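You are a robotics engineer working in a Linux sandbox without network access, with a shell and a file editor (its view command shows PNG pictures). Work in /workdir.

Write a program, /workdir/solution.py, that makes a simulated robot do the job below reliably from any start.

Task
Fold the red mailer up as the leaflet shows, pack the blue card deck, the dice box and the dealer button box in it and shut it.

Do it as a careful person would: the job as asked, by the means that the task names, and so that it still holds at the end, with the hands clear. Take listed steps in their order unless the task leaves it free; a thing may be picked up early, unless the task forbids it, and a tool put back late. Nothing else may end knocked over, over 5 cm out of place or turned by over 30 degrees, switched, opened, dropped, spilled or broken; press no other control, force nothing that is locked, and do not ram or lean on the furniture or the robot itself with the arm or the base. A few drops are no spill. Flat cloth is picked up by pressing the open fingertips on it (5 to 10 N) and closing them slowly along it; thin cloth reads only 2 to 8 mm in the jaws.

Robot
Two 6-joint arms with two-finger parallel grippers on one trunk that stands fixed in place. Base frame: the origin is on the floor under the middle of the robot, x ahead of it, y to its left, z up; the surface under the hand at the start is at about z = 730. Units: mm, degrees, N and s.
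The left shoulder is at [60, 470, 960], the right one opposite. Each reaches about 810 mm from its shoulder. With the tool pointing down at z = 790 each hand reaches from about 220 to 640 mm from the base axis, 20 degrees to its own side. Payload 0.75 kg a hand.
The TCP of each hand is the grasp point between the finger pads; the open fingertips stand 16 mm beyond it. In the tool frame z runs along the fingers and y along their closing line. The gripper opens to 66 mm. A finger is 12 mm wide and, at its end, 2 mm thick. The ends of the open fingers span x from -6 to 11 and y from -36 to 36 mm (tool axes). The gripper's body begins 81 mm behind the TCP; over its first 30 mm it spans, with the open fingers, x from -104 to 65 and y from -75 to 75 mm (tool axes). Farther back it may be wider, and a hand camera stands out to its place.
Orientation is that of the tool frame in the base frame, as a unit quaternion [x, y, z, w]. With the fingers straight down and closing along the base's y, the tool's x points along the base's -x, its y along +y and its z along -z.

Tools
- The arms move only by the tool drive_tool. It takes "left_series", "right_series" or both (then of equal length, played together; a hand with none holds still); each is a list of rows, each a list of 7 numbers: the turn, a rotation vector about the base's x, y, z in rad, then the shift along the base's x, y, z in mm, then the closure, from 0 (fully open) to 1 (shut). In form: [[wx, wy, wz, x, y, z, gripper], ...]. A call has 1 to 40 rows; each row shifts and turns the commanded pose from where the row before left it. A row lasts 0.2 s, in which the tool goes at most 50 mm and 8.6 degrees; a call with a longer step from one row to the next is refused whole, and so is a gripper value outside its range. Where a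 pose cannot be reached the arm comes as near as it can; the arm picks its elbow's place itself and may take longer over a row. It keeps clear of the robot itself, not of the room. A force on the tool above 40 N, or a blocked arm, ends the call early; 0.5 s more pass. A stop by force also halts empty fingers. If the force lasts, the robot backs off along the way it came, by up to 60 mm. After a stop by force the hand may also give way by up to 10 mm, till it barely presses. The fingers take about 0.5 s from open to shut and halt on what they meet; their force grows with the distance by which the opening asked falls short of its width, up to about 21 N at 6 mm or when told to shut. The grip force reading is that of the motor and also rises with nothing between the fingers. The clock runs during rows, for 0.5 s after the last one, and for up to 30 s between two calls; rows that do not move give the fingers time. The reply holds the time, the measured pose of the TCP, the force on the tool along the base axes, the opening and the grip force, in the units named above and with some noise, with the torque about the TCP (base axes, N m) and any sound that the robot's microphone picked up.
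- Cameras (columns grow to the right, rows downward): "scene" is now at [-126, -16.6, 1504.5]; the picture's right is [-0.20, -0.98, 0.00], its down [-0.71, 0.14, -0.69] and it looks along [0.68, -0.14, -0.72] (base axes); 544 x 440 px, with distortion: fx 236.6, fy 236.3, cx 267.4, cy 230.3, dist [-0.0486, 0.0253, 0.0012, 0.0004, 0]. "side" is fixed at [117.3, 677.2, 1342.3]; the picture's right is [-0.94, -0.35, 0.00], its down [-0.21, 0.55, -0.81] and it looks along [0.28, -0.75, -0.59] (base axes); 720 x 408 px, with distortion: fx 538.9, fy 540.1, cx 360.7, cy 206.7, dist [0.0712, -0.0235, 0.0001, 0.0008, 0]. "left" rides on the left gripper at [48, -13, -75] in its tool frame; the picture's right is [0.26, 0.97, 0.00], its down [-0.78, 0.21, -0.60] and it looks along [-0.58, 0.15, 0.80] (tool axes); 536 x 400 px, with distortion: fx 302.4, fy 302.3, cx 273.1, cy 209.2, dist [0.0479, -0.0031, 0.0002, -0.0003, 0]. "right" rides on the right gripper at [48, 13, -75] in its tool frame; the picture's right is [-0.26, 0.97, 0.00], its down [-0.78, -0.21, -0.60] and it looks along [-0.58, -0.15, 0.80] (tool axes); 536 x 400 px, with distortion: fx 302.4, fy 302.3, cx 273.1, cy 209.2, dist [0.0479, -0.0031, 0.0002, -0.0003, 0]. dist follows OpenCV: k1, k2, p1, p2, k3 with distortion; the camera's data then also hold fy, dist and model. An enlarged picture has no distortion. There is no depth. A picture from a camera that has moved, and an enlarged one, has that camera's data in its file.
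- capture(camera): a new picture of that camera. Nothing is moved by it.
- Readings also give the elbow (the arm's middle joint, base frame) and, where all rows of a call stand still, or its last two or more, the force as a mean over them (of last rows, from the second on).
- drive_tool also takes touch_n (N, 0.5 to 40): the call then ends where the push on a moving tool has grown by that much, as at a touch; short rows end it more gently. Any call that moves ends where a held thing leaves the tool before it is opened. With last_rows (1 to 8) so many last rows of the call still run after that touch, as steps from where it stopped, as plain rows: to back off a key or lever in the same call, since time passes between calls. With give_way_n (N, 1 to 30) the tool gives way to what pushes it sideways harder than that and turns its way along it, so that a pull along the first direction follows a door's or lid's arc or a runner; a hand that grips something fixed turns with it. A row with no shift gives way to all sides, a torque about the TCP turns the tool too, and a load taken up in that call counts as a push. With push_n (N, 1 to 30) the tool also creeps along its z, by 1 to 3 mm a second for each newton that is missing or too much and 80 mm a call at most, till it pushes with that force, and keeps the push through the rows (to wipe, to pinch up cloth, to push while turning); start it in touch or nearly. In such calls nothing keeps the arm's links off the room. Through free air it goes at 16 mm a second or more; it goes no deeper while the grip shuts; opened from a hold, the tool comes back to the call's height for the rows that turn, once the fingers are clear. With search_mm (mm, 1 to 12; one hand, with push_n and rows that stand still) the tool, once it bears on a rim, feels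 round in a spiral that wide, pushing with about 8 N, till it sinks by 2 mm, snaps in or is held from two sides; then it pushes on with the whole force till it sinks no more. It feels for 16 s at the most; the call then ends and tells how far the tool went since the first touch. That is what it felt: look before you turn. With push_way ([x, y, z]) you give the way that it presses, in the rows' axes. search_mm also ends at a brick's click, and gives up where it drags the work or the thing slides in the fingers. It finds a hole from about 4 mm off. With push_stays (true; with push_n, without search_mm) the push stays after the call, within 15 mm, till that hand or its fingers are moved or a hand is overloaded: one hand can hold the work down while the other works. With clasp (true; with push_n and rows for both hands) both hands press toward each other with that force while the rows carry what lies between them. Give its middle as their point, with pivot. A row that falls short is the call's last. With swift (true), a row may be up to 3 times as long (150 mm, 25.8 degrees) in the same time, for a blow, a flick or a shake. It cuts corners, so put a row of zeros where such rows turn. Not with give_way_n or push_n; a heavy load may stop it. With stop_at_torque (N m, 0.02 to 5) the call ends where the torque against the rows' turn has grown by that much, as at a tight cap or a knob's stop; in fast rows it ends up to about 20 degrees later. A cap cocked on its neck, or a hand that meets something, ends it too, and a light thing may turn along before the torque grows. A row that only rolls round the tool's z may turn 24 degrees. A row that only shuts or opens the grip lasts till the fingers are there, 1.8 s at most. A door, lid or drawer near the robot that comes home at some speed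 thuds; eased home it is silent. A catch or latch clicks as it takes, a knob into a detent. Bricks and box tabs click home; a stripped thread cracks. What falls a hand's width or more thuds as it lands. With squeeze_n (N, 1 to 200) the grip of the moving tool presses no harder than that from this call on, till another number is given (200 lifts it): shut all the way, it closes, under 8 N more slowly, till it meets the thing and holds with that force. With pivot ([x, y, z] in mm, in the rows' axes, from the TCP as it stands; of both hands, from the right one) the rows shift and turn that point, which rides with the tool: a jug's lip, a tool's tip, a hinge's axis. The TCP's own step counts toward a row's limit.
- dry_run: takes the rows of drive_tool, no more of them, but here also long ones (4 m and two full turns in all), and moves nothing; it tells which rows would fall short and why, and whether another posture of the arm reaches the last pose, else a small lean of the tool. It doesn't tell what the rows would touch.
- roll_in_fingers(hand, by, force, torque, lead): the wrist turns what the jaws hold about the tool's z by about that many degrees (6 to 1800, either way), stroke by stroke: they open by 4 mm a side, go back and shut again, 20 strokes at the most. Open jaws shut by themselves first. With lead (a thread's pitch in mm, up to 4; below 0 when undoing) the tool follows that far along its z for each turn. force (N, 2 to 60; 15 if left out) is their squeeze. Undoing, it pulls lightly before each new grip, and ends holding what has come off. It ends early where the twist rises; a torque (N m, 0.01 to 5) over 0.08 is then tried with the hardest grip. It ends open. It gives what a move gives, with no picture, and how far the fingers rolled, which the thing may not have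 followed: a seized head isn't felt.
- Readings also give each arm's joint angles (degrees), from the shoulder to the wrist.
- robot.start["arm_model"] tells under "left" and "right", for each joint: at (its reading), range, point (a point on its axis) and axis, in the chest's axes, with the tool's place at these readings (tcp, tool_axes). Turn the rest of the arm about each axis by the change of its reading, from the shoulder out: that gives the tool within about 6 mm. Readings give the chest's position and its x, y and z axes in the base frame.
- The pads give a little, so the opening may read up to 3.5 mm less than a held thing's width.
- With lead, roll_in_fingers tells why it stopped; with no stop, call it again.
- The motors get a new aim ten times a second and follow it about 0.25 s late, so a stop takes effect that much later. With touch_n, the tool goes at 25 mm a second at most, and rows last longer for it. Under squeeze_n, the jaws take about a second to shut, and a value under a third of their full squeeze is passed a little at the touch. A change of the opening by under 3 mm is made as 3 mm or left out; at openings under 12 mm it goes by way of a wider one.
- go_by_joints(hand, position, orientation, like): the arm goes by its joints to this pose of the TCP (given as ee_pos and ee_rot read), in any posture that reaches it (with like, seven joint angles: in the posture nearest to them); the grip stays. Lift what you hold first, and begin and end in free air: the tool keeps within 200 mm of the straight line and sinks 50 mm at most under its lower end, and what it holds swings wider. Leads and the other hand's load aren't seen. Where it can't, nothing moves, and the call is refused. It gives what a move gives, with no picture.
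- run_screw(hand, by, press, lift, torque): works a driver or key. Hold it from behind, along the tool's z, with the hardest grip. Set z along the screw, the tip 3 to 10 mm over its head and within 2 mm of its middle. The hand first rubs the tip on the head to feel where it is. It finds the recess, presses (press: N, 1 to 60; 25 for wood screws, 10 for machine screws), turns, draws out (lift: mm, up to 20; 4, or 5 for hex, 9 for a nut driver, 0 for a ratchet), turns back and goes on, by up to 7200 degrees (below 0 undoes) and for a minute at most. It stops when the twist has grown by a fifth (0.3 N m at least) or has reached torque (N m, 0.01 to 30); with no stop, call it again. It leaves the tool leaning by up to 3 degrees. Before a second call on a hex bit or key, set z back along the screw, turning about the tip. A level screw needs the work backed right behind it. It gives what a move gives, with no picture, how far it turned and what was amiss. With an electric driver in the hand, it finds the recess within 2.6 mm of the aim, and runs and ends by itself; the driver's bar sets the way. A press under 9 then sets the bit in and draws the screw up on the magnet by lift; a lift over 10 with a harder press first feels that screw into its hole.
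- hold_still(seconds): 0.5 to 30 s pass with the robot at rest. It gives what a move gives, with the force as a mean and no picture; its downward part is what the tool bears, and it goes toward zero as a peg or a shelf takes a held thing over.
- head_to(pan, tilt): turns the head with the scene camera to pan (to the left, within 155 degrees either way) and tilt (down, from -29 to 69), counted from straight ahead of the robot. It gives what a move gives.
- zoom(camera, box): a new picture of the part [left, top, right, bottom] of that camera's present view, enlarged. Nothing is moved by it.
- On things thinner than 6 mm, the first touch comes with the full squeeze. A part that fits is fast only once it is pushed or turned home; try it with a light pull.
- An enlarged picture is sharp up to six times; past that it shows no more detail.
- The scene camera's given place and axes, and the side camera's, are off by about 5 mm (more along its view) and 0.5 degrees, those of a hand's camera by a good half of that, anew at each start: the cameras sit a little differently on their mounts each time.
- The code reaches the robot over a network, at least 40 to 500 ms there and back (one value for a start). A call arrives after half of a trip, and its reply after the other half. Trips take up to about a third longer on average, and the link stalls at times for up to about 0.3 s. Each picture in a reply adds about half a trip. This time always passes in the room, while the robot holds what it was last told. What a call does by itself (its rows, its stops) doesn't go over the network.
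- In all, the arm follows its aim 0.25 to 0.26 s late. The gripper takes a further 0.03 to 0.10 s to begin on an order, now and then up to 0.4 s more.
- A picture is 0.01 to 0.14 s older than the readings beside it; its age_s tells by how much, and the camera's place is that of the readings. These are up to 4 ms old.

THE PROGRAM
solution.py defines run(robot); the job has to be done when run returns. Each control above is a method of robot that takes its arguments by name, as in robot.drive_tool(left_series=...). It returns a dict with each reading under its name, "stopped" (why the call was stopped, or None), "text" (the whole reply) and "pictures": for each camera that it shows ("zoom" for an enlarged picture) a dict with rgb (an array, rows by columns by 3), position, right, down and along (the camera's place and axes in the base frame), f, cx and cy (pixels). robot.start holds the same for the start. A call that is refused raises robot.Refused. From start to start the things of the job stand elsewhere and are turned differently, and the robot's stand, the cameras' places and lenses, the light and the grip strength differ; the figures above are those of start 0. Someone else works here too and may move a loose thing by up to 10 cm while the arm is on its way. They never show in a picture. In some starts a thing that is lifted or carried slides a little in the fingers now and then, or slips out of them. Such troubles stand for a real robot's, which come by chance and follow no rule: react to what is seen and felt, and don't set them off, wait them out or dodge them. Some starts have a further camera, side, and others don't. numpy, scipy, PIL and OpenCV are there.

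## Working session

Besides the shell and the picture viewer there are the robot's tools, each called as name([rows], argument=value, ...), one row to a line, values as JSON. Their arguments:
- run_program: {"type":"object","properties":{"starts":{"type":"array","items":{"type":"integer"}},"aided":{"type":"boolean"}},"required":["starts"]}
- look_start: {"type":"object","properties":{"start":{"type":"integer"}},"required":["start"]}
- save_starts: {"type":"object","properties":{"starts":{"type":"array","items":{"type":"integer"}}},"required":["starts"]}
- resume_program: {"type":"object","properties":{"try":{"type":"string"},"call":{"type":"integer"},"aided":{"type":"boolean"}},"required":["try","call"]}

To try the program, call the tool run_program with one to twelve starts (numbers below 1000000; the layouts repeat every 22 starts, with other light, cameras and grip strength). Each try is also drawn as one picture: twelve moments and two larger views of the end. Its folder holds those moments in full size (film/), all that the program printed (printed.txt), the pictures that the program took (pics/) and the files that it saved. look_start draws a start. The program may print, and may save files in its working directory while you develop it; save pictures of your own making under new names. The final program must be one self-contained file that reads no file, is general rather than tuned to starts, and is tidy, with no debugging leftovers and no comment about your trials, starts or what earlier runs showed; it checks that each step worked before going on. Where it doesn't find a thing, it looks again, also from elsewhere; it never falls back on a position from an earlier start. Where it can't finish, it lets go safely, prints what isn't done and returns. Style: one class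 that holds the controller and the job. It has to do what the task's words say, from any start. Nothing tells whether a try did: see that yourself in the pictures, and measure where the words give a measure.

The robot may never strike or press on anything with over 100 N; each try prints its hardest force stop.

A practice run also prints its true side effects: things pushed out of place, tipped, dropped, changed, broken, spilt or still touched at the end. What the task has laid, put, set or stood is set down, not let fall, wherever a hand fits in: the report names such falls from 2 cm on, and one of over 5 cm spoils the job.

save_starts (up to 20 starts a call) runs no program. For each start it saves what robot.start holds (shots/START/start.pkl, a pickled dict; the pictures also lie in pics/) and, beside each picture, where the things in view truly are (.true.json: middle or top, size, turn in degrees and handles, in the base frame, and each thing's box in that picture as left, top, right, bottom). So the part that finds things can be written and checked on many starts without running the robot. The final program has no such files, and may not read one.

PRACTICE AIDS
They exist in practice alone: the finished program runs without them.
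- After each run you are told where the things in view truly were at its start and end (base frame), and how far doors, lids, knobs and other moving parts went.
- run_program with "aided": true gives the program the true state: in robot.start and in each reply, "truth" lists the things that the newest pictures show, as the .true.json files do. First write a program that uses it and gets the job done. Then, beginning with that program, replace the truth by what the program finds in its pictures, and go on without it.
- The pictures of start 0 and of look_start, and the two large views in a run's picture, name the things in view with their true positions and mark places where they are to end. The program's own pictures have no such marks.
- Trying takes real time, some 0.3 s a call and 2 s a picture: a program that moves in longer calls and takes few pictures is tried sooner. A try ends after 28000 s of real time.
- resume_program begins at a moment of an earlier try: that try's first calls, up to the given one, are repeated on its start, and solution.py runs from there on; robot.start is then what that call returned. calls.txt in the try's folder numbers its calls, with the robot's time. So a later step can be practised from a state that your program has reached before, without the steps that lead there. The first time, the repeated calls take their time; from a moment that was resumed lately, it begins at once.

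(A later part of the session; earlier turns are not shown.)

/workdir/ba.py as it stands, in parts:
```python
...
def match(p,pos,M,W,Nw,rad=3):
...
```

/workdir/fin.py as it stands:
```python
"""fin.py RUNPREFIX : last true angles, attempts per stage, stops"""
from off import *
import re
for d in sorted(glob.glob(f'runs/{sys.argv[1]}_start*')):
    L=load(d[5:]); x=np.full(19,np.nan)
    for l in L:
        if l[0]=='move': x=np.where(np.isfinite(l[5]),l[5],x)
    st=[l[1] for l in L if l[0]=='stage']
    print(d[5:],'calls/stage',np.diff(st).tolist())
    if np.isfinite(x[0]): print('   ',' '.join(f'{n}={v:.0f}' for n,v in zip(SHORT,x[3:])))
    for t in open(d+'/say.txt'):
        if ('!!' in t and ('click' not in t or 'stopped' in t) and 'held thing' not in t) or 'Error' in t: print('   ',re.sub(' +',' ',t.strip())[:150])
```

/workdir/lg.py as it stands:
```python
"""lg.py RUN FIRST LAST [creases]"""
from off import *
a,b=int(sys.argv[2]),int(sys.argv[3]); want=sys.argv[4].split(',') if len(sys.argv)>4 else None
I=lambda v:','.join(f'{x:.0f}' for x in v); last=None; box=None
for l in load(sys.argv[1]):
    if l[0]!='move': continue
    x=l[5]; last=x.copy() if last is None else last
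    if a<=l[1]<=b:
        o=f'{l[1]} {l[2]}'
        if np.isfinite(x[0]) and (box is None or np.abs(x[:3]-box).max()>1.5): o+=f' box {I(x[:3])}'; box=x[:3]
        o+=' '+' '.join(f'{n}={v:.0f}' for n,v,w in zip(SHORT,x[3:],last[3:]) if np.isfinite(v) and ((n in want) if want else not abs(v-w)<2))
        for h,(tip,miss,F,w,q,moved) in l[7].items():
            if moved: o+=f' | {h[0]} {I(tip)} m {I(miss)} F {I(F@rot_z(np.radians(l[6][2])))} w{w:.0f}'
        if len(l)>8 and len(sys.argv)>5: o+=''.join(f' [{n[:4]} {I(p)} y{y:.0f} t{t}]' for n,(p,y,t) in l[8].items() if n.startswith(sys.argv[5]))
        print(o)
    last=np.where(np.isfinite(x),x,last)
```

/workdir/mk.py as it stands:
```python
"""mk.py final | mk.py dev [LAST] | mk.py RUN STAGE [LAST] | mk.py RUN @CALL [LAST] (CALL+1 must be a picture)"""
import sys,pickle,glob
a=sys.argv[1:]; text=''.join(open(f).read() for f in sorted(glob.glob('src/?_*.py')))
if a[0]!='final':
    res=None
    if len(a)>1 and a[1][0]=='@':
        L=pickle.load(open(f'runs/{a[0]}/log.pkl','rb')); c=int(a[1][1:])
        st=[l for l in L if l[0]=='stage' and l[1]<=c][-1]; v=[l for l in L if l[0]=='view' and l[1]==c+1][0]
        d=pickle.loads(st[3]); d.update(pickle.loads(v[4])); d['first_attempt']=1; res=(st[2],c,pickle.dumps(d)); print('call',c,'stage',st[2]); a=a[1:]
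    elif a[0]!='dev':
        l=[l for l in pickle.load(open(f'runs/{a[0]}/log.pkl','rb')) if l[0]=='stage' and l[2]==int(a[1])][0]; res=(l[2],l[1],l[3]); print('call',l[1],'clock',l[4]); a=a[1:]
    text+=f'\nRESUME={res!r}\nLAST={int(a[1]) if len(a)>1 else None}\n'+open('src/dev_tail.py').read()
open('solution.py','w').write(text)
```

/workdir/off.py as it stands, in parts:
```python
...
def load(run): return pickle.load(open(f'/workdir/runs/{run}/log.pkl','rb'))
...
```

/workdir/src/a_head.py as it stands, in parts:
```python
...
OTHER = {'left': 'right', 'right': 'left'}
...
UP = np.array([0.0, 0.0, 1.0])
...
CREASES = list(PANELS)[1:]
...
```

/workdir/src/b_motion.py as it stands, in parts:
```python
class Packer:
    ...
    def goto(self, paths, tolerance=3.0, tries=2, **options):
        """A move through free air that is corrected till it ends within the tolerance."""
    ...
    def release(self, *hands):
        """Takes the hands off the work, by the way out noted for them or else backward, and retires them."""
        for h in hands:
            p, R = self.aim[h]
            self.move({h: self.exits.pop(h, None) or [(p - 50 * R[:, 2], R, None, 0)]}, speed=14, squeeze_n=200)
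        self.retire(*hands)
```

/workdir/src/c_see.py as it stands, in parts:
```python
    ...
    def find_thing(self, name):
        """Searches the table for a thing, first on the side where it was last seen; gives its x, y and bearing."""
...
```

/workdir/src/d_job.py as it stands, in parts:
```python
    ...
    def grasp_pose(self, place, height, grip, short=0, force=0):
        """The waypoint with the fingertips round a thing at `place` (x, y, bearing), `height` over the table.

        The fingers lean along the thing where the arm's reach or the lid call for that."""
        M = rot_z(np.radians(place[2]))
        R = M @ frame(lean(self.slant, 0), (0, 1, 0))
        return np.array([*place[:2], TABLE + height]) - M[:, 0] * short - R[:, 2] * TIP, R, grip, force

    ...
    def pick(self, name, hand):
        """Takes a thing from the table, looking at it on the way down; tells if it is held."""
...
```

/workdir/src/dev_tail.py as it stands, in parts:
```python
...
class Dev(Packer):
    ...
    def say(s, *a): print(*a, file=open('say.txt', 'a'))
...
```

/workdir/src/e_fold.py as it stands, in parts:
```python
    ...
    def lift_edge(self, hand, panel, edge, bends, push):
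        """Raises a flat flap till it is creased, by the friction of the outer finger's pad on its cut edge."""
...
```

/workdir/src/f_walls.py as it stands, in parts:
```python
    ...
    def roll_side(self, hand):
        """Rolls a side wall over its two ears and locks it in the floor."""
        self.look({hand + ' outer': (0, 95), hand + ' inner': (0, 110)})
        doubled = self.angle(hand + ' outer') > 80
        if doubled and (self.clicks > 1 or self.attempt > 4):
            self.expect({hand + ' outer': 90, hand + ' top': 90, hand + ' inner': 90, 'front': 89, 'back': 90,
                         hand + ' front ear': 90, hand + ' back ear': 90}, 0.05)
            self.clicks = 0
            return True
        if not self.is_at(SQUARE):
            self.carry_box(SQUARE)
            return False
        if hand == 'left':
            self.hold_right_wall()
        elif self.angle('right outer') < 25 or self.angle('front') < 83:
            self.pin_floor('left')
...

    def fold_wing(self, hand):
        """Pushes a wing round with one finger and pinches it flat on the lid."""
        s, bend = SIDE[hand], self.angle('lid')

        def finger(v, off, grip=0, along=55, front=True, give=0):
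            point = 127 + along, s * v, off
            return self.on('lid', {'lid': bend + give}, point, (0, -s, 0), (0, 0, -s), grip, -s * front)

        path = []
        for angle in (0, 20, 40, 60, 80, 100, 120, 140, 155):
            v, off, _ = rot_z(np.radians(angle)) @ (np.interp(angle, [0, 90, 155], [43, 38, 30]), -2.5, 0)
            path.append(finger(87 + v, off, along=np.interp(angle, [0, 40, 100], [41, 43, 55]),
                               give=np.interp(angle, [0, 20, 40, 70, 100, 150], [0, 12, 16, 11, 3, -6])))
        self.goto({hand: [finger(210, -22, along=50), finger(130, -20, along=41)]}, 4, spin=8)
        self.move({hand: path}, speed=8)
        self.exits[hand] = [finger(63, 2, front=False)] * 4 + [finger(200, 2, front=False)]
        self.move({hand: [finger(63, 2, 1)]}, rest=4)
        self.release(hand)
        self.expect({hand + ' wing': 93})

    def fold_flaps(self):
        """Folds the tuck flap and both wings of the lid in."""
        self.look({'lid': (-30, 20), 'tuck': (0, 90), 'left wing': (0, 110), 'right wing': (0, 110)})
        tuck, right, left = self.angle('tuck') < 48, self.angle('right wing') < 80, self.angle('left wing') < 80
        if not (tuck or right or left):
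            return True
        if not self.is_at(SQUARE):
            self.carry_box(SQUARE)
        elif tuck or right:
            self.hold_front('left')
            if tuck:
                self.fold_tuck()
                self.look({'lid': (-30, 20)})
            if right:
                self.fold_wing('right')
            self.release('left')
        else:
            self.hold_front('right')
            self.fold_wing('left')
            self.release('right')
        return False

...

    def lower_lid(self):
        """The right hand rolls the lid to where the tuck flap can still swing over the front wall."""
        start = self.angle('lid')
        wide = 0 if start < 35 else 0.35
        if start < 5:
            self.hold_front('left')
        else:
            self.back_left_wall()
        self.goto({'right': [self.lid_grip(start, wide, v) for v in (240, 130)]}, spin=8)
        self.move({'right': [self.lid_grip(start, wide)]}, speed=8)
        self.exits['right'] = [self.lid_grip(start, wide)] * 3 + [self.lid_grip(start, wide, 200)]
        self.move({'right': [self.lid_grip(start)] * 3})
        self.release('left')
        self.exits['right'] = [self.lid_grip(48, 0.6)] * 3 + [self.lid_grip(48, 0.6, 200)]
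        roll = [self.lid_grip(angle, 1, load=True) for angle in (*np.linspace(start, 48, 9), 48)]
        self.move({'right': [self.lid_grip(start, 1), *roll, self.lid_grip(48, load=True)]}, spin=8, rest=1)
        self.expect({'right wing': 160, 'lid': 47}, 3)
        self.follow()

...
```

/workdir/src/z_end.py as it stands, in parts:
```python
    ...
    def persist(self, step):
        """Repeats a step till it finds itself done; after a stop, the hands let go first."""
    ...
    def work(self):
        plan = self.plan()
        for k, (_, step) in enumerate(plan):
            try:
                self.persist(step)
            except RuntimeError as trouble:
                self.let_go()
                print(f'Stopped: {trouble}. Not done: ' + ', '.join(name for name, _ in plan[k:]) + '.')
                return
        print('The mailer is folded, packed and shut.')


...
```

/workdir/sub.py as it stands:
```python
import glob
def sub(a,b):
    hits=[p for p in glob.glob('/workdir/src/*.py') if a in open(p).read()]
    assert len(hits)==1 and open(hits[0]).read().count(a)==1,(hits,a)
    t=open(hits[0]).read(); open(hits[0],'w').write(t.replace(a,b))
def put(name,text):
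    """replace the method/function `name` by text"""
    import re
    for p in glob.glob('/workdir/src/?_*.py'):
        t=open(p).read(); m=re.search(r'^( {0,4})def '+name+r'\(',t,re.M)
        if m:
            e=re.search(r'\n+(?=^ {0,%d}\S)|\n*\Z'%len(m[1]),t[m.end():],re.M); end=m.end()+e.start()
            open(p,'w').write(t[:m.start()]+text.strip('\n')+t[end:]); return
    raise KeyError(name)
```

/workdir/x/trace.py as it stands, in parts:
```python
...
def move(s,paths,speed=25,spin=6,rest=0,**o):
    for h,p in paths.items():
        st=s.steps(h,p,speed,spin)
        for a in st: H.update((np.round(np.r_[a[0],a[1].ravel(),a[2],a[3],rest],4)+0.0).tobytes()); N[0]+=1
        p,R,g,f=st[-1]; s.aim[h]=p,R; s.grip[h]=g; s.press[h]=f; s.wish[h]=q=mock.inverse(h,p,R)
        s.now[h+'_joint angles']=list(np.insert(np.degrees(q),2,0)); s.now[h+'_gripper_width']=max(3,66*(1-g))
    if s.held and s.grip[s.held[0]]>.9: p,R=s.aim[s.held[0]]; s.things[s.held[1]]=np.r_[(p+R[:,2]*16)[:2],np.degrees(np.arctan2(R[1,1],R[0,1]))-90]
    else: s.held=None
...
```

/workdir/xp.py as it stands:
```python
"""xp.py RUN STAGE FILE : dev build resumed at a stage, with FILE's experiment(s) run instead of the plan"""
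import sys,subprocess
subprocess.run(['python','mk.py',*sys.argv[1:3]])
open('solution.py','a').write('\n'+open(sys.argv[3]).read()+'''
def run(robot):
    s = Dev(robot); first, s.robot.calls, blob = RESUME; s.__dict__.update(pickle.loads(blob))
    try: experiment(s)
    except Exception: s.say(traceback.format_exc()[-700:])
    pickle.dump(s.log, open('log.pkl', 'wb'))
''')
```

```bash
cd /workdir; python fin.py 077 | cut -c1-190; grep -H "held thing" runs/077_*/say.txt | sed 's/runs.//; s/.say.txt//' | cut -c1-80
```

```text
077_start110 calls/stage [38, 17, 17, 20, 17, 33, 37, 10, 35, 71, 48, 27, 26, 31, 35, 43]
    F=89 B=91 LID=91 TK=88 LFE=90 LBE=90 LW=92 LO=90 LT=93 LI=86 RFE=90 RBE=90 RW=100 RO=90 RT=92 RI=87
    !! 236 lift_edge 1105 ['stopped in row 16 (left hand): the force on the tool passed its limit at 40 N (the readings are from after the stop); the comm
077_start112 calls/stage [38, 16, 14, 1, 18, 62, 37, 10, 34, 51, 45, 26, 25, 27, 33, 40]
    F=89 B=91 LID=91 TK=88 LFE=90 LBE=90 LW=93 LO=90 LT=93 LI=86 RFE=90 RBE=90 RW=99 RO=90 RT=93 RI=86
    !! 82 slide 1022 ['stopped in row 11 (right hand): the force on the tool passed its limit at 40 N (the readings are from after the stop); the commande
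    !! 98 lift_edge 1111 ['stopped in row 16 (left hand): the force on the tool passed its limit at 40 N (the readings are from after the stop); the comma
    !! 113 lift_edge 1105 ['stopped in row 18 (left hand): the force on the tool passed its limit at 40 N (the readings are from after the stop); the comm
077_start113 calls/stage [38, 18, 1, 19, 26, 33, 36, 11, 34, 55, 39, 27, 26, 29, 33, 43]
    F=89 B=91 LID=91 TK=88 LFE=90 LBE=90 LW=92 LO=90 LT=94 LI=86 RFE=90 RBE=90 RW=99 RO=90 RT=93 RI=86
077_start114 calls/stage [38, 19, 18, 16, 26, 31, 35, 11, 35, 54, 42, 38, 28, 29, 33, 40]
    F=89 B=91 LID=91 TK=88 LFE=90 LBE=90 LW=91 LO=90 LT=94 LI=86 RFE=90 RBE=90 RW=99 RO=90 RT=93 RI=87
077_start116 calls/stage [38, 20, 1, 14, 10, 32, 44, 10, 36, 59, 43, 27, 26, 27, 33, 42]
    F=89 B=91 LID=91 TK=88 LFE=90 LBE=90 LW=94 LO=90 LT=93 LI=86 RFE=90 RBE=90 RW=99 RO=90 RT=92 RI=87
077_start118 calls/stage [38, 18, 16, 15, 17, 33, 34, 10, 34, 54, 40, 29, 27, 30, 35, 44]
    F=89 B=91 LID=91 TK=88 LFE=90 LBE=90 LW=92 LO=90 LT=94 LI=86 RFE=90 RBE=90 RW=99 RO=90 RT=92 RI=87
077_start120 calls/stage [38, 33, 1, 15, 28, 65, 35, 11, 34, 56, 42, 26, 31, 27, 36, 41]
    F=89 B=91 LID=91 TK=88 LFE=90 LBE=90 LW=93 LO=90 LT=86 LI=93 RFE=90 RBE=90 RW=99 RO=90 RT=84 RI=95
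    !! 126 lift_edge 1111 ['stopped in row 4 (left hand): the force on the tool passed its limit at 40 N (the readings are from after the stop); the comma
077_start121 calls/stage [38, 18, 14, 1, 25, 33, 35, 11, 35, 53, 43, 44, 26, 30, 33, 43]
    F=89 B=91 LID=91 TK=88 LFE=90 LBE=90 LW=92 LO=90 LT=91 LI=88 RFE=90 RBE=90 RW=99 RO=90 RT=93 RI=87
077_start122 calls/stage [38, 34, 15, 18, 26, 34, 37, 10, 34, 54, 40, 28, 27, 28, 34, 43]
    F=89 B=91 LID=91 TK=88 LFE=90 LBE=90 LW=93 LO=90 LT=93 LI=87 RFE=90 RBE=90 RW=99 RO=90 RT=92 RI=87
    !! 109 slide 1021 ["right hand out of reach, approached as far as the arm can: row 3 (row 3: the arm would meet the robot's body; short by 3.0 mm and 
077_start124 calls/stage [38, 19, 16, 19, 18, 32, 34, 12, 34, 50, 38, 26, 27, 30, 34, 41]
    F=89 B=91 LID=91 TK=88 LFE=90 LBE=90 LW=92 LO=90 LT=94 LI=86 RFE=90 RBE=90 RW=100 RO=90 RT=92 RI=87
077_start126 calls/stage [38, 19, 14, 1, 17, 44, 33, 10, 33, 51, 41, 28, 23, 27, 33, 40]
    F=89 B=91 LID=91 TK=88 LFE=90 LBE=90 LW=92 LO=90 LT=93 LI=86 RFE=90 RBE=90 RW=100 RO=90 RT=92 RI=87
    !! 98 lift_edge 1111 ['stopped in row 4 (left hand): the force on the tool passed its limit at 40 N (the readings are from after the stop); the comman
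077_start128 calls/stage [38, 17, 17, 14, 17, 30, 34, 11, 34, 51, 40, 26, 26, 29, 33, 44]
    F=89 B=91 LID=91 TK=88 LFE=90 LBE=90 LW=94 LO=90 LT=86 LI=94 RFE=90 RBE=90 RW=99 RO=90 RT=92 RI=88
077_start110:  !! 325 bend_knee 1380 ['stopped in row 8 (left hand): the held th
077_start110:  !! 480 tuck_in 1656 ['stopped in row 6 (right hand): the held thi
077_start110:  !! 486 press_lid 1675 ['stopped in row 5 (right hand): the held t
077_start113:  !! 253 bend_knee 1382 ['stopped in row 13 (right hand): the held 
077_start113:  !! 254 move 577 ['stopped in row 6 (right hand): the held thing l
077_start116:  !! 246 bend_knee 1380 ['stopped in row 8 (right hand): the held t
077_start120:  !! 341 bend_knee 1382 ['stopped in row 13 (left hand): the held t
077_start121:  !! 290 bend_knee 1382 ['stopped in row 13 (left hand): the held t
077_start121:  !! 318 goto 597 ['stopped in row 10 (left hand): the held thing l
077_start122:  !! 53 goto 597 ['stopped in row 5 (left hand): the held thing lef
```

```bash
cd /workdir && python - <<'E'
from off import *
import re
rows=[]
for d in sorted(glob.glob('runs/07[37]_start*')):
    L=load(d[5:]); stops={int(m[1]) for t in open(d+'/say.txt') if (m:=re.match(r'\s+!! (\d+) lift_edge.*40 N',t))}
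    M=[l for l in L if l[0]=='move']
    for i,l in enumerate(M):
        if l[2]=='lift_edge' and M[i-1][2]!='lift_edge':
            j=i
            while M[j+1][2]=='lift_edge': j+=1
            mv='left' if l[7]['left'][5] else 'right'; h=OTHER[mv]
            stage=[s for s in L if s[0]=='stage' and s[1]<l[1]][-1][2]
            F=np.array([m[7][h][2] for m in M[i:j+1]])
            rows.append((stage,any(m[1] in stops for m in M[i:j+1]),d[5:],l[1],F[0],np.linalg.norm(F,axis=1).max(),F[np.linalg.norm(F,axis=1).argmax()]))
for st in (5,6,9,10):
    R=[r for r in rows if r[0]==st]; print('stage',st,len(R),'first |F|',np.percentile([np.linalg.norm(r[4]) for r in R],[0,25,50,75,100]),'max',np.percentile([r[5] for r in R],[0,25,50,75,100]))
    for r in R:
        if r[1]: print('   STOP',r[2:])
E
python lg.py 077_start121 314 330 F blue | cut -c1-200; python lg.py 077_start122 50 58 F blue | cut -c1-200
```

```text
stage 5 30 first |F| [17.3 21.4 23.2 25.2 28.4] max [19.1 22.1 24.2 25.2 28.4]
   STOP ('073_start74', 110, array([-5. ,  5. , 22.8]), np.float64(24.773170971839676), array([-4.3,  4.9, 23.9]))
   STOP ('077_start112', 93, array([-3. ,  4. , 21.8]), np.float64(24.450357870591585), array([-4.2,  4.3, 23.7]))
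   STOP ('077_start112', 109, array([-7.4,  9.3, 24.9]), np.float64(28.131654768249945), array([-6.7,  8.7, 25.9]))
   STOP ('077_start120', 121, array([-9. , 11.6, 24.2]), np.float64(28.305476501906835), array([-9. , 11.6, 24.2]))
   STOP ('077_start126', 95, array([-6. ,  7.9, 23.3]), np.float64(25.323901753086943), array([-6. ,  7.9, 23.3]))
stage 6 25 first |F| [13.2 16.5 17.8 19.5 24.3] max [16.3 17.7 19.1 21.1 24.3]
stage 9 25 first |F| [20.4 23.  24.2 26.6 30.1] max [21.5 24.1 24.7 26.6 32.1]
   STOP ('073_start76', 207, array([-2.9,  6.2, 27. ]), np.float64(27.94387231576898), array([-2.6,  6.3, 27.1]))
   STOP ('077_start110', 233, array([-2.4,  3.6, 23.8]), np.float64(24.42150691501243), array([-2.1,  4. , 24. ]))
stage 10 25 first |F| [16.8 19.1 20.1 21.2 23.2] max [19.7 20.7 21.1 22.  23.8]
314 grasp box 364,7,3  | l 189,391,27 m 1,-1,-0 F -9,1,3 w66 [blue 183,400,9 y92 t0]
315 grasp  | l 189,392,6 m 1,0,2 F -4,1,4 w66 [blue 183,400,9 y92 t0]
316 grasp  | l 190,394,5 m 2,2,1 F -8,1,3 w57 [blue 184,401,9 y92 t0]
317 grasp  | l 186,395,18 m -1,3,-2 F 4,-0,-6 w57 [blue 180,401,21 y92 t1]
319 move F=89 | l -9,197,29 m -0,2,-3 F -4,6,3 w0 | r -74,-393,194 m -1,-0,-2 F -6,-3,-1 w29 [blue 104,322,9 y92 t0]
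319 carry F=89 | l -9,197,29 m -0,2,-3 F -4,6,3 w0 [blue 104,322,9 y92 t0]
320 release F=89 | r -75,-396,247 m -2,-1,1 F -1,1,-6 w29 [blue 104,322,9 y92 t0]
321 retire F=89 | r -78,-402,183 m -2,-3,-1 F 0,0,3 w29 [blue 104,322,9 y92 t0]
322 release F=89 | l -9,193,53 m -1,-2,1 F 1,1,-6 w0 [blue 104,322,9 y92 t0]
323 retire  | l -54,401,185 m -3,0,1 F 4,-1,-1 w0 [blue 104,322,9 y92 t0]
327 pick F=89 | l 43,316,107 m -2,-1,2 F -4,3,1 w66 [blue 104,322,9 y92 t0]
329 pick F=89 | l 86,317,42 m 3,0,-0 F -5,2,4 w66 [blue 104,322,9 y92 t0]
330 pick F=89 | l 82,317,42 m -1,0,0 F 7,-3,-5 w66 [blue 104,322,9 y92 t0]
50 grasp box 264,22,-18  | l 151,355,4 m -1,-0,0 F -1,-1,3 w66 [blue 149,355,9 y-142 t0]
51 grasp  | l 151,354,4 m -1,-1,-0 F 0,-0,6 w57 [blue 148,354,9 y-142 t0]
52 grasp  | l 148,354,15 m -4,-1,-5 F 6,-1,-6 w57 [blue 146,353,21 y-143 t1]
54 move  | l 146,445,34 m -1,-0,-2 F 10,2,-4 w0 | r 158,-388,179 m -1,-0,-2 F -5,-3,-1 w66 [blue 146,360,9 y-137 t0]
54 carry  | l 146,445,34 m -1,-0,-2 F 10,2,-4 w0 [blue 146,360,9 y-137 t0]
55 release  | r 160,-389,230 m -1,1,-1 F -1,1,-5 w66 [blue 146,360,9 y-137 t0]
56 retire  | r 161,-389,182 m -0,1,-2 F 1,-1,4 w66 [blue 146,360,9 y-137 t0]
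57 release  | l 147,446,57 m -0,1,1 F 2,1,-4 w0 [blue 146,360,9 y-137 t0]
58 retire  | l -81,376,186 m 0,4,2 F 6,1,-0 w0 [blue 146,360,9 y-137 t0]
```

```bash
cd /workdir && python - <<'E'
from off import *
for run in ('077_start113','077_start124'):
    L=load(run); st=[l[1] for l in L if l[0]=='stage']; k=3+CREASES.index('right wing'); kl=3+CREASES.index('left wing')
    last=None
    for l in L:
        if l[0]=='move' and l[1]>st[14] and l[2] in ('fold_wing','release','lower_lid','tuck_in','press_lid'):
            row=(round(l[5][k]) if np.isfinite(l[5][k]) else None, round(l[5][kl]) if np.isfinite(l[5][kl]) else None)
            if row!=last or l[2] in ('lower_lid','tuck_in'): print(l[1],l[2],f't{l[4]:.1f}','RW,LW',row,'LID',np.round(l[5][3+CREASES.index('lid')]),'w',round(l[7]['right'][3],1),end=' | ' if l[1]%2 else '\n')
            last=row
    print('\n')
E
```

```text
403 release t892.9 RW,LW (None, None) LID nan w 32.9 | 406 fold_wing t903.1 RW,LW (-1, None) LID nan w 65.7
407 fold_wing t908.1 RW,LW (149, None) LID -18.0 w 66.0 | 408 fold_wing t909.9 RW,LW (172, None) LID -14.0 w 5.9
409 release t913.8 RW,LW (92, None) LID nan w 65.4 | 411 release t925.6 RW,LW (92, 0) LID -14.0 w 65.4 | 418 fold_wing t947.2 RW,LW (None, 0) LID nan w 2.2
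419 fold_wing t952.2 RW,LW (None, 143) LID -20.0 w 2.2 | 420 fold_wing t954.0 RW,LW (None, 172) LID -16.0 w 2.2
421 release t957.9 RW,LW (None, None) LID nan w 2.2 | 423 release t969.7 RW,LW (92, 92) LID -13.0 w 30.1 | 434 lower_lid t1001.2 RW,LW (92, None) LID nan w 66.0
435 lower_lid t1002.3 RW,LW (92, None) LID nan w 66.0 | 436 lower_lid t1004.7 RW,LW (126, None) LID -13.0 w 66.0
437 lower_lid t1006.1 RW,LW (162, None) LID -11.0 w 12.1 | 440 lower_lid t1019.8 RW,LW (162, 92) LID 48.0 w 11.2
442 tuck_in t1025.4 RW,LW (159, 92) LID 50.0 w 12.7
443 tuck_in t1026.4 RW,LW (159, 92) LID 50.0 w 12.7 | 444 tuck_in t1027.5 RW,LW (159, 92) LID 50.0 w 12.7
445 tuck_in t1031.1 RW,LW (159, 92) LID 49.0 w 12.7 | 446 tuck_in t1034.3 RW,LW (158, 92) LID 65.0 w 13.0
447 tuck_in t1037.2 RW,LW (158, 92) LID 66.0 w 12.7 | 451 release t1045.2 RW,LW (99, 92) LID 66.0 w 18.6 | 

404 release t913.5 RW,LW (-1, None) LID nan w 32.9
408 fold_wing t928.7 RW,LW (144, None) LID -18.0 w 65.9
409 fold_wing t930.6 RW,LW (172, None) LID -11.0 w 5.5 | 410 release t934.4 RW,LW (93, None) LID nan w 65.7
412 release t946.6 RW,LW (93, 0) LID -11.0 w 65.7
419 fold_wing t967.9 RW,LW (None, 0) LID nan w 1.7 | 421 fold_wing t974.0 RW,LW (None, 137) LID -18.0 w 1.7 | 422 fold_wing t975.9 RW,LW (None, 172) LID -13.0 w 1.9
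423 release t979.7 RW,LW (None, None) LID nan w 1.7 | 425 release t991.7 RW,LW (93, 92) LID -12.0 w 29.8 | 436 lower_lid t1023.6 RW,LW (93, None) LID nan w 65.7
437 lower_lid t1026.1 RW,LW (128, None) LID -11.0 w 65.9 | 438 lower_lid t1027.9 RW,LW (164, None) LID -9.0 w 11.8
441 lower_lid t1042.4 RW,LW (159, 92) LID 48.0 w 13.7 | 443 tuck_in t1048.1 RW,LW (162, 92) LID 50.0 w 12.2 | 444 tuck_in t1049.2 RW,LW (162, 92) LID 50.0 w 12.2
445 tuck_in t1052.8 RW,LW (163, 92) LID 50.0 w 12.0 | 446 tuck_in t1056.1 RW,LW (162, 92) LID 64.0 w 12.2
447 tuck_in t1059.0 RW,LW (162, 92) LID 66.0 w 12.2 | 451 release t1066.8 RW,LW (100, 92) LID 64.0 w 18.8 | 
```

```bash
cd /workdir && python - <<'E'
from sub import *
sub("""        if doubled and (self.clicks > 1 or self.attempt > 4):
""","""        if doubled and (self.clicks > 1 or self.attempt > 4):
            if self.clicks < 2:
                print(f'The {hand} wall stands, but not both of its tabs were heard to lock.')
""")
sub("""            except RuntimeError as trouble:
""","""            except (RuntimeError, np.linalg.LinAlgError, self.robot.Refused) as trouble:
""")
E
cat > x/near.py <<'E'
def experiment(s):
    name, hand = 'dealer button box', 'right'
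    for spot in ((232, -350, 20), (225, -470, -30)):
        s.find_thing(name); s.slant = 0
        assert s.pick(name, hand)
        p, R = s.aim[hand]; s.slant = -22; slot = np.array(spot, float)
        s.goto({hand: [(p + 16 * UP, R, 1, 0), s.grasp_pose(slot, 36, 1)]})
        s.move({hand: [s.grasp_pose(slot, 2, 1)]}, speed=6, rest=1)
        s.exits[hand] = [s.grasp_pose(slot, 3, 0)] * 3 + [s.grasp_pose(slot, 60, 0)]
        s.release(hand); s.say('== placed', spot)
        s.persist(partial(s.set_aside, name))
E
python xp.py 077_start114 3 x/near.py
```

```text
call 75 clock 154.8
```

resume_program(try="077_start114", call=75, aided=true)

```text
start 114: the program ran to its end; ended at 485 s after 159 calls; force stops 0; side effects: none; picture: runs/078_start114/film.png
truly, at the start (base frame, mm): red mailer middle [273.0, -51.0, 731.0], turned -110.0 degrees; blue card deck middle [570.0, 262.0, 739.0], turned -48.0 degrees; red mailer inside top [277.0, -52.0, 733.0], turned -110.0 degrees; dice box middle [559.0, -289.0, 739.0], turned 116.0 degrees; dealer button box middle [305.0, -308.0, 738.0], turned 23.0 degrees; red mailer right lid wing middle [408.0, -220.0, 731.0], turned to 0.0 degrees (shut 90.0, open 0.0); red mailer left outer wall middle [319.0, 74.0, 731.0], turned to -0.0 degrees (shut 90.0, open 0.0); red mailer left wall top middle [331.0, 109.0, 731.0], turned to 0.0 degrees (shut 90.0, open 0.0); red mailer right back ear middle [318.0, -196.0, 731.0], turned to 0.0 degrees (shut 90.0, open 0.0); red mailer left inner wall middle [344.0, 143.0, 731.0], turned to 0.0 degrees (shut 90.0, open 0.0); red mailer left back ear middle [401.0, 32.0, 731.0], turned to 0.0 degrees (shut 90.0, open 0.0); red mailer left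 front ear middle [229.0, 95.0, 731.0], turned to -0.0 degrees (shut 90.0, open 0.0); red mailer right wall top middle [215.0, -210.0, 731.0], turned to 0.0 degrees (shut 90.0, open 0.0); red mailer right inner wall middle [203.0, -245.0, 731.0], turned to 0.0 degrees (shut 90.0, open 0.0); red mailer right outer wall middle [228.0, -175.0, 731.0], turned to -0.0 degrees (shut 90.0, open 0.0); red mailer lid middle [447.0, -114.0, 731.0], turned to -0.0 degrees (shut 90.0, open 0.0)
truly, at the end (base frame, mm): red mailer middle [273.0, -51.0, 731.0], turned -110.0 degrees; blue card deck middle [528.0, 400.0, 739.0], turned -90.0 degrees; red mailer inside top [277.0, -52.0, 733.0], turned -110.0 degrees; dice box middle [530.0, -343.0, 739.0], turned -180.0 degrees; dealer button box middle [532.0, -443.0, 738.0], turned -1.0 degrees; red mailer right inner wall middle [203.0, -245.0, 731.0], turned to 0.0 degrees (shut 90.0, open 0.0); red mailer right wall top middle [215.0, -210.0, 731.0], turned to 0.0 degrees (shut 90.0, open 0.0); red mailer right back ear middle [318.0, -196.0, 731.0], turned to 0.0 degrees (shut 90.0, open 0.0); red mailer right lid wing middle [408.0, -220.0, 731.0], turned to 0.0 degrees (shut 90.0, open 0.0); red mailer right outer wall middle [228.0, -175.0, 731.0], turned to -0.0 degrees (shut 90.0, open 0.0); red mailer back wall middle [361.0, -83.0, 731.0], turned to -0.0 degrees (shut 90.0, open 0.0); red mailer lid middle [447.0, -114.0, 731.0], turned to -0.0 degrees (shut 90.0, open 0.0); red mailer tuck flap middle [529.0, -144.0, 731.0], turned to -0.0 degrees (shut 90.0, open 0.0); blue charger middle [35.0, -672.0, 747.0], turned -108.0 degrees; red mailer left inner wall middle [344.0, 143.0, 731.0], turned to 0.0 degrees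 (shut 90.0, open 0.0); red mailer front wall middle [186.0, -19.0, 731.0], turned to 0.0 degrees (shut 90.0, open 0.0)
truly, parts that move: red mailer right lid wing turns from 90 (shut) to 0 (open) degrees: 0 at the start, 0 to 0 on the way, 0 at the end; red mailer left outer wall turns from 90 (shut) to 0 (open) degrees: -0 at the start, -0 to -0 on the way, -0 at the end; red mailer left wall top turns from 90 (shut) to 0 (open) degrees: 0 at the start, 0 to 0 on the way, 0 at the end; red mailer right back ear turns from 90 (shut) to 0 (open) degrees: 0 at the start, 0 to 0 on the way, 0 at the end; red mailer left inner wall turns from 90 (shut) to 0 (open) degrees: 0 at the start, 0 to 0 on the way, 0 at the end; red mailer left back ear turns from 90 (shut) to 0 (open) degrees: 0 at the start, 0 to 0 on the way, 0 at the end; red mailer left front ear turns from 90 (shut) to 0 (open) degrees: -0 at the start, -0 to -0 on the way, -0 at the end; red mailer right wall top turns from 90 (shut) to 0 (open) degrees: 0 at the start, 0 to 0 on the way, 0 at the end
```

```bash
cd /workdir && cut -c1-220 runs/078_start114/say.txt
```

```text
76 found dealer button box [ 317.2 -310.6   23. ] ([305.0, -308.0, 738.0], 23.0, 0)
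  !! 88 goto 597 ['stopped in row 5 (right hand): the held thing left the tool; the commanded pose is now the measured one']
== placed (232, -350, 20)
94 found dealer button box [ 285.6 -325.8   22. ] ([273.0, -323.0, 738.0], 21.0, 0)
101 found dealer button box [ 350.2 -271.8   22. ] ([338.0, -269.0, 738.0], 22.0, 0)
115 found dealer button box [ 542. -442.    0.] ([528.0, -442.0, 738.0], -1.0, 0)
116 found dealer button box [ 542. -442.    0.] ([528.0, -442.0, 738.0], -1.0, 0)
== placed (225, -470, -30)
134 found dealer button box [ 220.9 -470.2  330. ] ([210.0, -467.0, 738.0], -30.0, 0)
144 found dealer button box [ 220.9 -470.3  151. ] ([210.0, -467.0, 738.0], -30.0, 0)
154 found dealer button box [ 220.9 -470.3  151. ] ([210.0, -467.0, 738.0], -30.0, 0)
164 found dealer button box [ 220.9 -470.3  151. ] ([210.0, -467.0, 738.0], -30.0, 0)
174 found dealer button box [ 220.9 -470.2  151. ] ([210.0, -467.0, 738.0], -30.0, 0)
184 found dealer button box [ 220.9 -470.2  151. ] ([210.0, -467.0, 738.0], -30.0, 0)
194 found dealer button box [ 220.9 -470.3  151. ] ([210.0, -467.0, 738.0], -30.0, 0)
204 found dealer button box [ 220.9 -470.3  151. ] ([210.0, -467.0, 738.0], -30.0, 0)
214 found dealer button box [ 220.9 -470.3  151. ] ([210.0, -467.0, 738.0], -30.0, 0)
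220 found dealer button box [ 298.1 -468.6  151. ] ([285.0, -466.0, 738.0], -30.0, 0)
Traceback (most recent call last):
  File "solution.py", line 1862, in run
    try: experiment(s)
         ~~~~~~~~~~^^^
  File "solution.py", line 1858, in experiment
    s.persist(partial(s.set_aside, name))
    ~~~~~~~~~^^^^^^^^^^^^^^^^^^^^^^^^^^^^
  File "solution.py", line 1832, in persist
    return super().persist(later)
           ~~~~~~~~~~~~~~~^^^^^^^
  File "solution.py", line 1735, in persist
    raise RuntimeError('no attempt worked')
RuntimeError: no attempt worked
```

```bash
cd /workdir && python - <<'E'
from off import *
L=load('078_start114')
for l in L:
    if l[0]=='move' and (128<l[1]<146 or 213<l[1]<222):
        r=l[7]['right']; print(l[1],l[2],l[3],'t%.0f'%l[4],'miss',r[1],'F',r[2],'w',r[3],'q',r[4])
E
sed -n 133,146p runs/078_start114/calls.txt | tr '\n' ';'
```

```text
129 retire 638 t248 miss [-3.8  0.9  0.9] F [-0.5  0.5 -5.1] w 66.0 q [ 17.  -15.3 131.6   0.9  66.9  13.4]
132 retire 638 t256 miss [-2.2 -0.7  0.2] F [ 6.7 -0.4  1.8] w 66.0 q [ -9.2 -31.9 144.5   0.3  70.5 -12.3]
135 drag 923 t264 miss [-1.6 -0.3 -2. ] F [ 2.3 -0.4  3.4] w 0.0 q [  0.4  11.5 144.7   0.8  49.1  -3.2]
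136 drag 924 t265 miss [-1.9 -0.8 -1.1] F [-4.7  0.8  4.5] w 0.0 q [  0.2  15.6 144.7   0.9  45.1  -3.1]
137 drag 925 t268 miss [ 5.5  2.1 -3.5] F [-6.  -0.3  3.4] w 0.0 q [  0.2  22.3 129.5   0.8  51.8  -3.1]
138 release 647 t270 miss [ 0.2 -0.1  0.6] F [-2.2  0.9 -5.6] w 0.0 q [  0.2  13.  129.5   0.7  62.1  -3.1]
139 retire 638 t272 miss [ 1.8  0.6 -1.1] F [7.1 2.1 0.3] w 0.0 q [ 16.2 -14.4 131.2   0.9  66.2  12.6]
142 retire 638 t279 miss [2.7 1.2 1.2] F [5.8 0.3 0.5] w 0.0 q [ -9.  -31.1 143.8   0.4  70.  -12. ]
145 drag 923 t287 miss [ 0.7  1.9 -0.7] F [ 1.1 -0.6  3. ] w 0.0 q [  0.5  11.2 144.4   1.2  49.2  -3.4]
215 drag 923 t450 miss [ 1.  -0.9  0.8] F [ 2.4 -0.7  2.9] w 0.0 q [  0.   10.9 144.4   0.7  49.7  -3.4]
216 drag 924 t452 miss [-1.4 -1.7 -4.2] F [-1.4 -1.4  5.6] w 0.0 q [  0.1  16.3 144.7   0.6  44.3  -3.4]
217 drag 925 t455 miss [ 4.7  2.1 -4.2] F [-6.1  0.8  2.6] w 0.0 q [  0.2  22.4 129.6   0.9  51.7  -3.3]
218 release 647 t457 miss [ 0.2  0.3 -1. ] F [-2.1 -1.  -5.8] w 0.0 q [  0.2  13.2 129.6   0.8  61.7  -3.3]
219 retire 638 t459 miss [ 0.  -2.3  1. ] F [6.7 0.4 1.3] w 0.0 q [ 15.9 -15.2 131.5   0.9  66.7  12.1]
221 pick 946 t463 miss [-0.  -2.1 -1.2] F [0.5 0.9 2.4] w 65.4 q [  3.5 -10.5 146.1   0.7  47.5  28.7]
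133 255.8 s zoom;134 258.6 s capture;135 263.5 s drive_tool;136 265.4 s drive_tool;137 268.2 s drive_tool;138 270.4 s drive_tool;139 272.1 s drive_tool;140 272.4 s zoom;141 275.1 s zoom;142 279.1 s drive_tool;143 279.3 s zoom;144 282.0 s capture;145 287.1 s drive_tool;146 289.0 s drive_tool;
```

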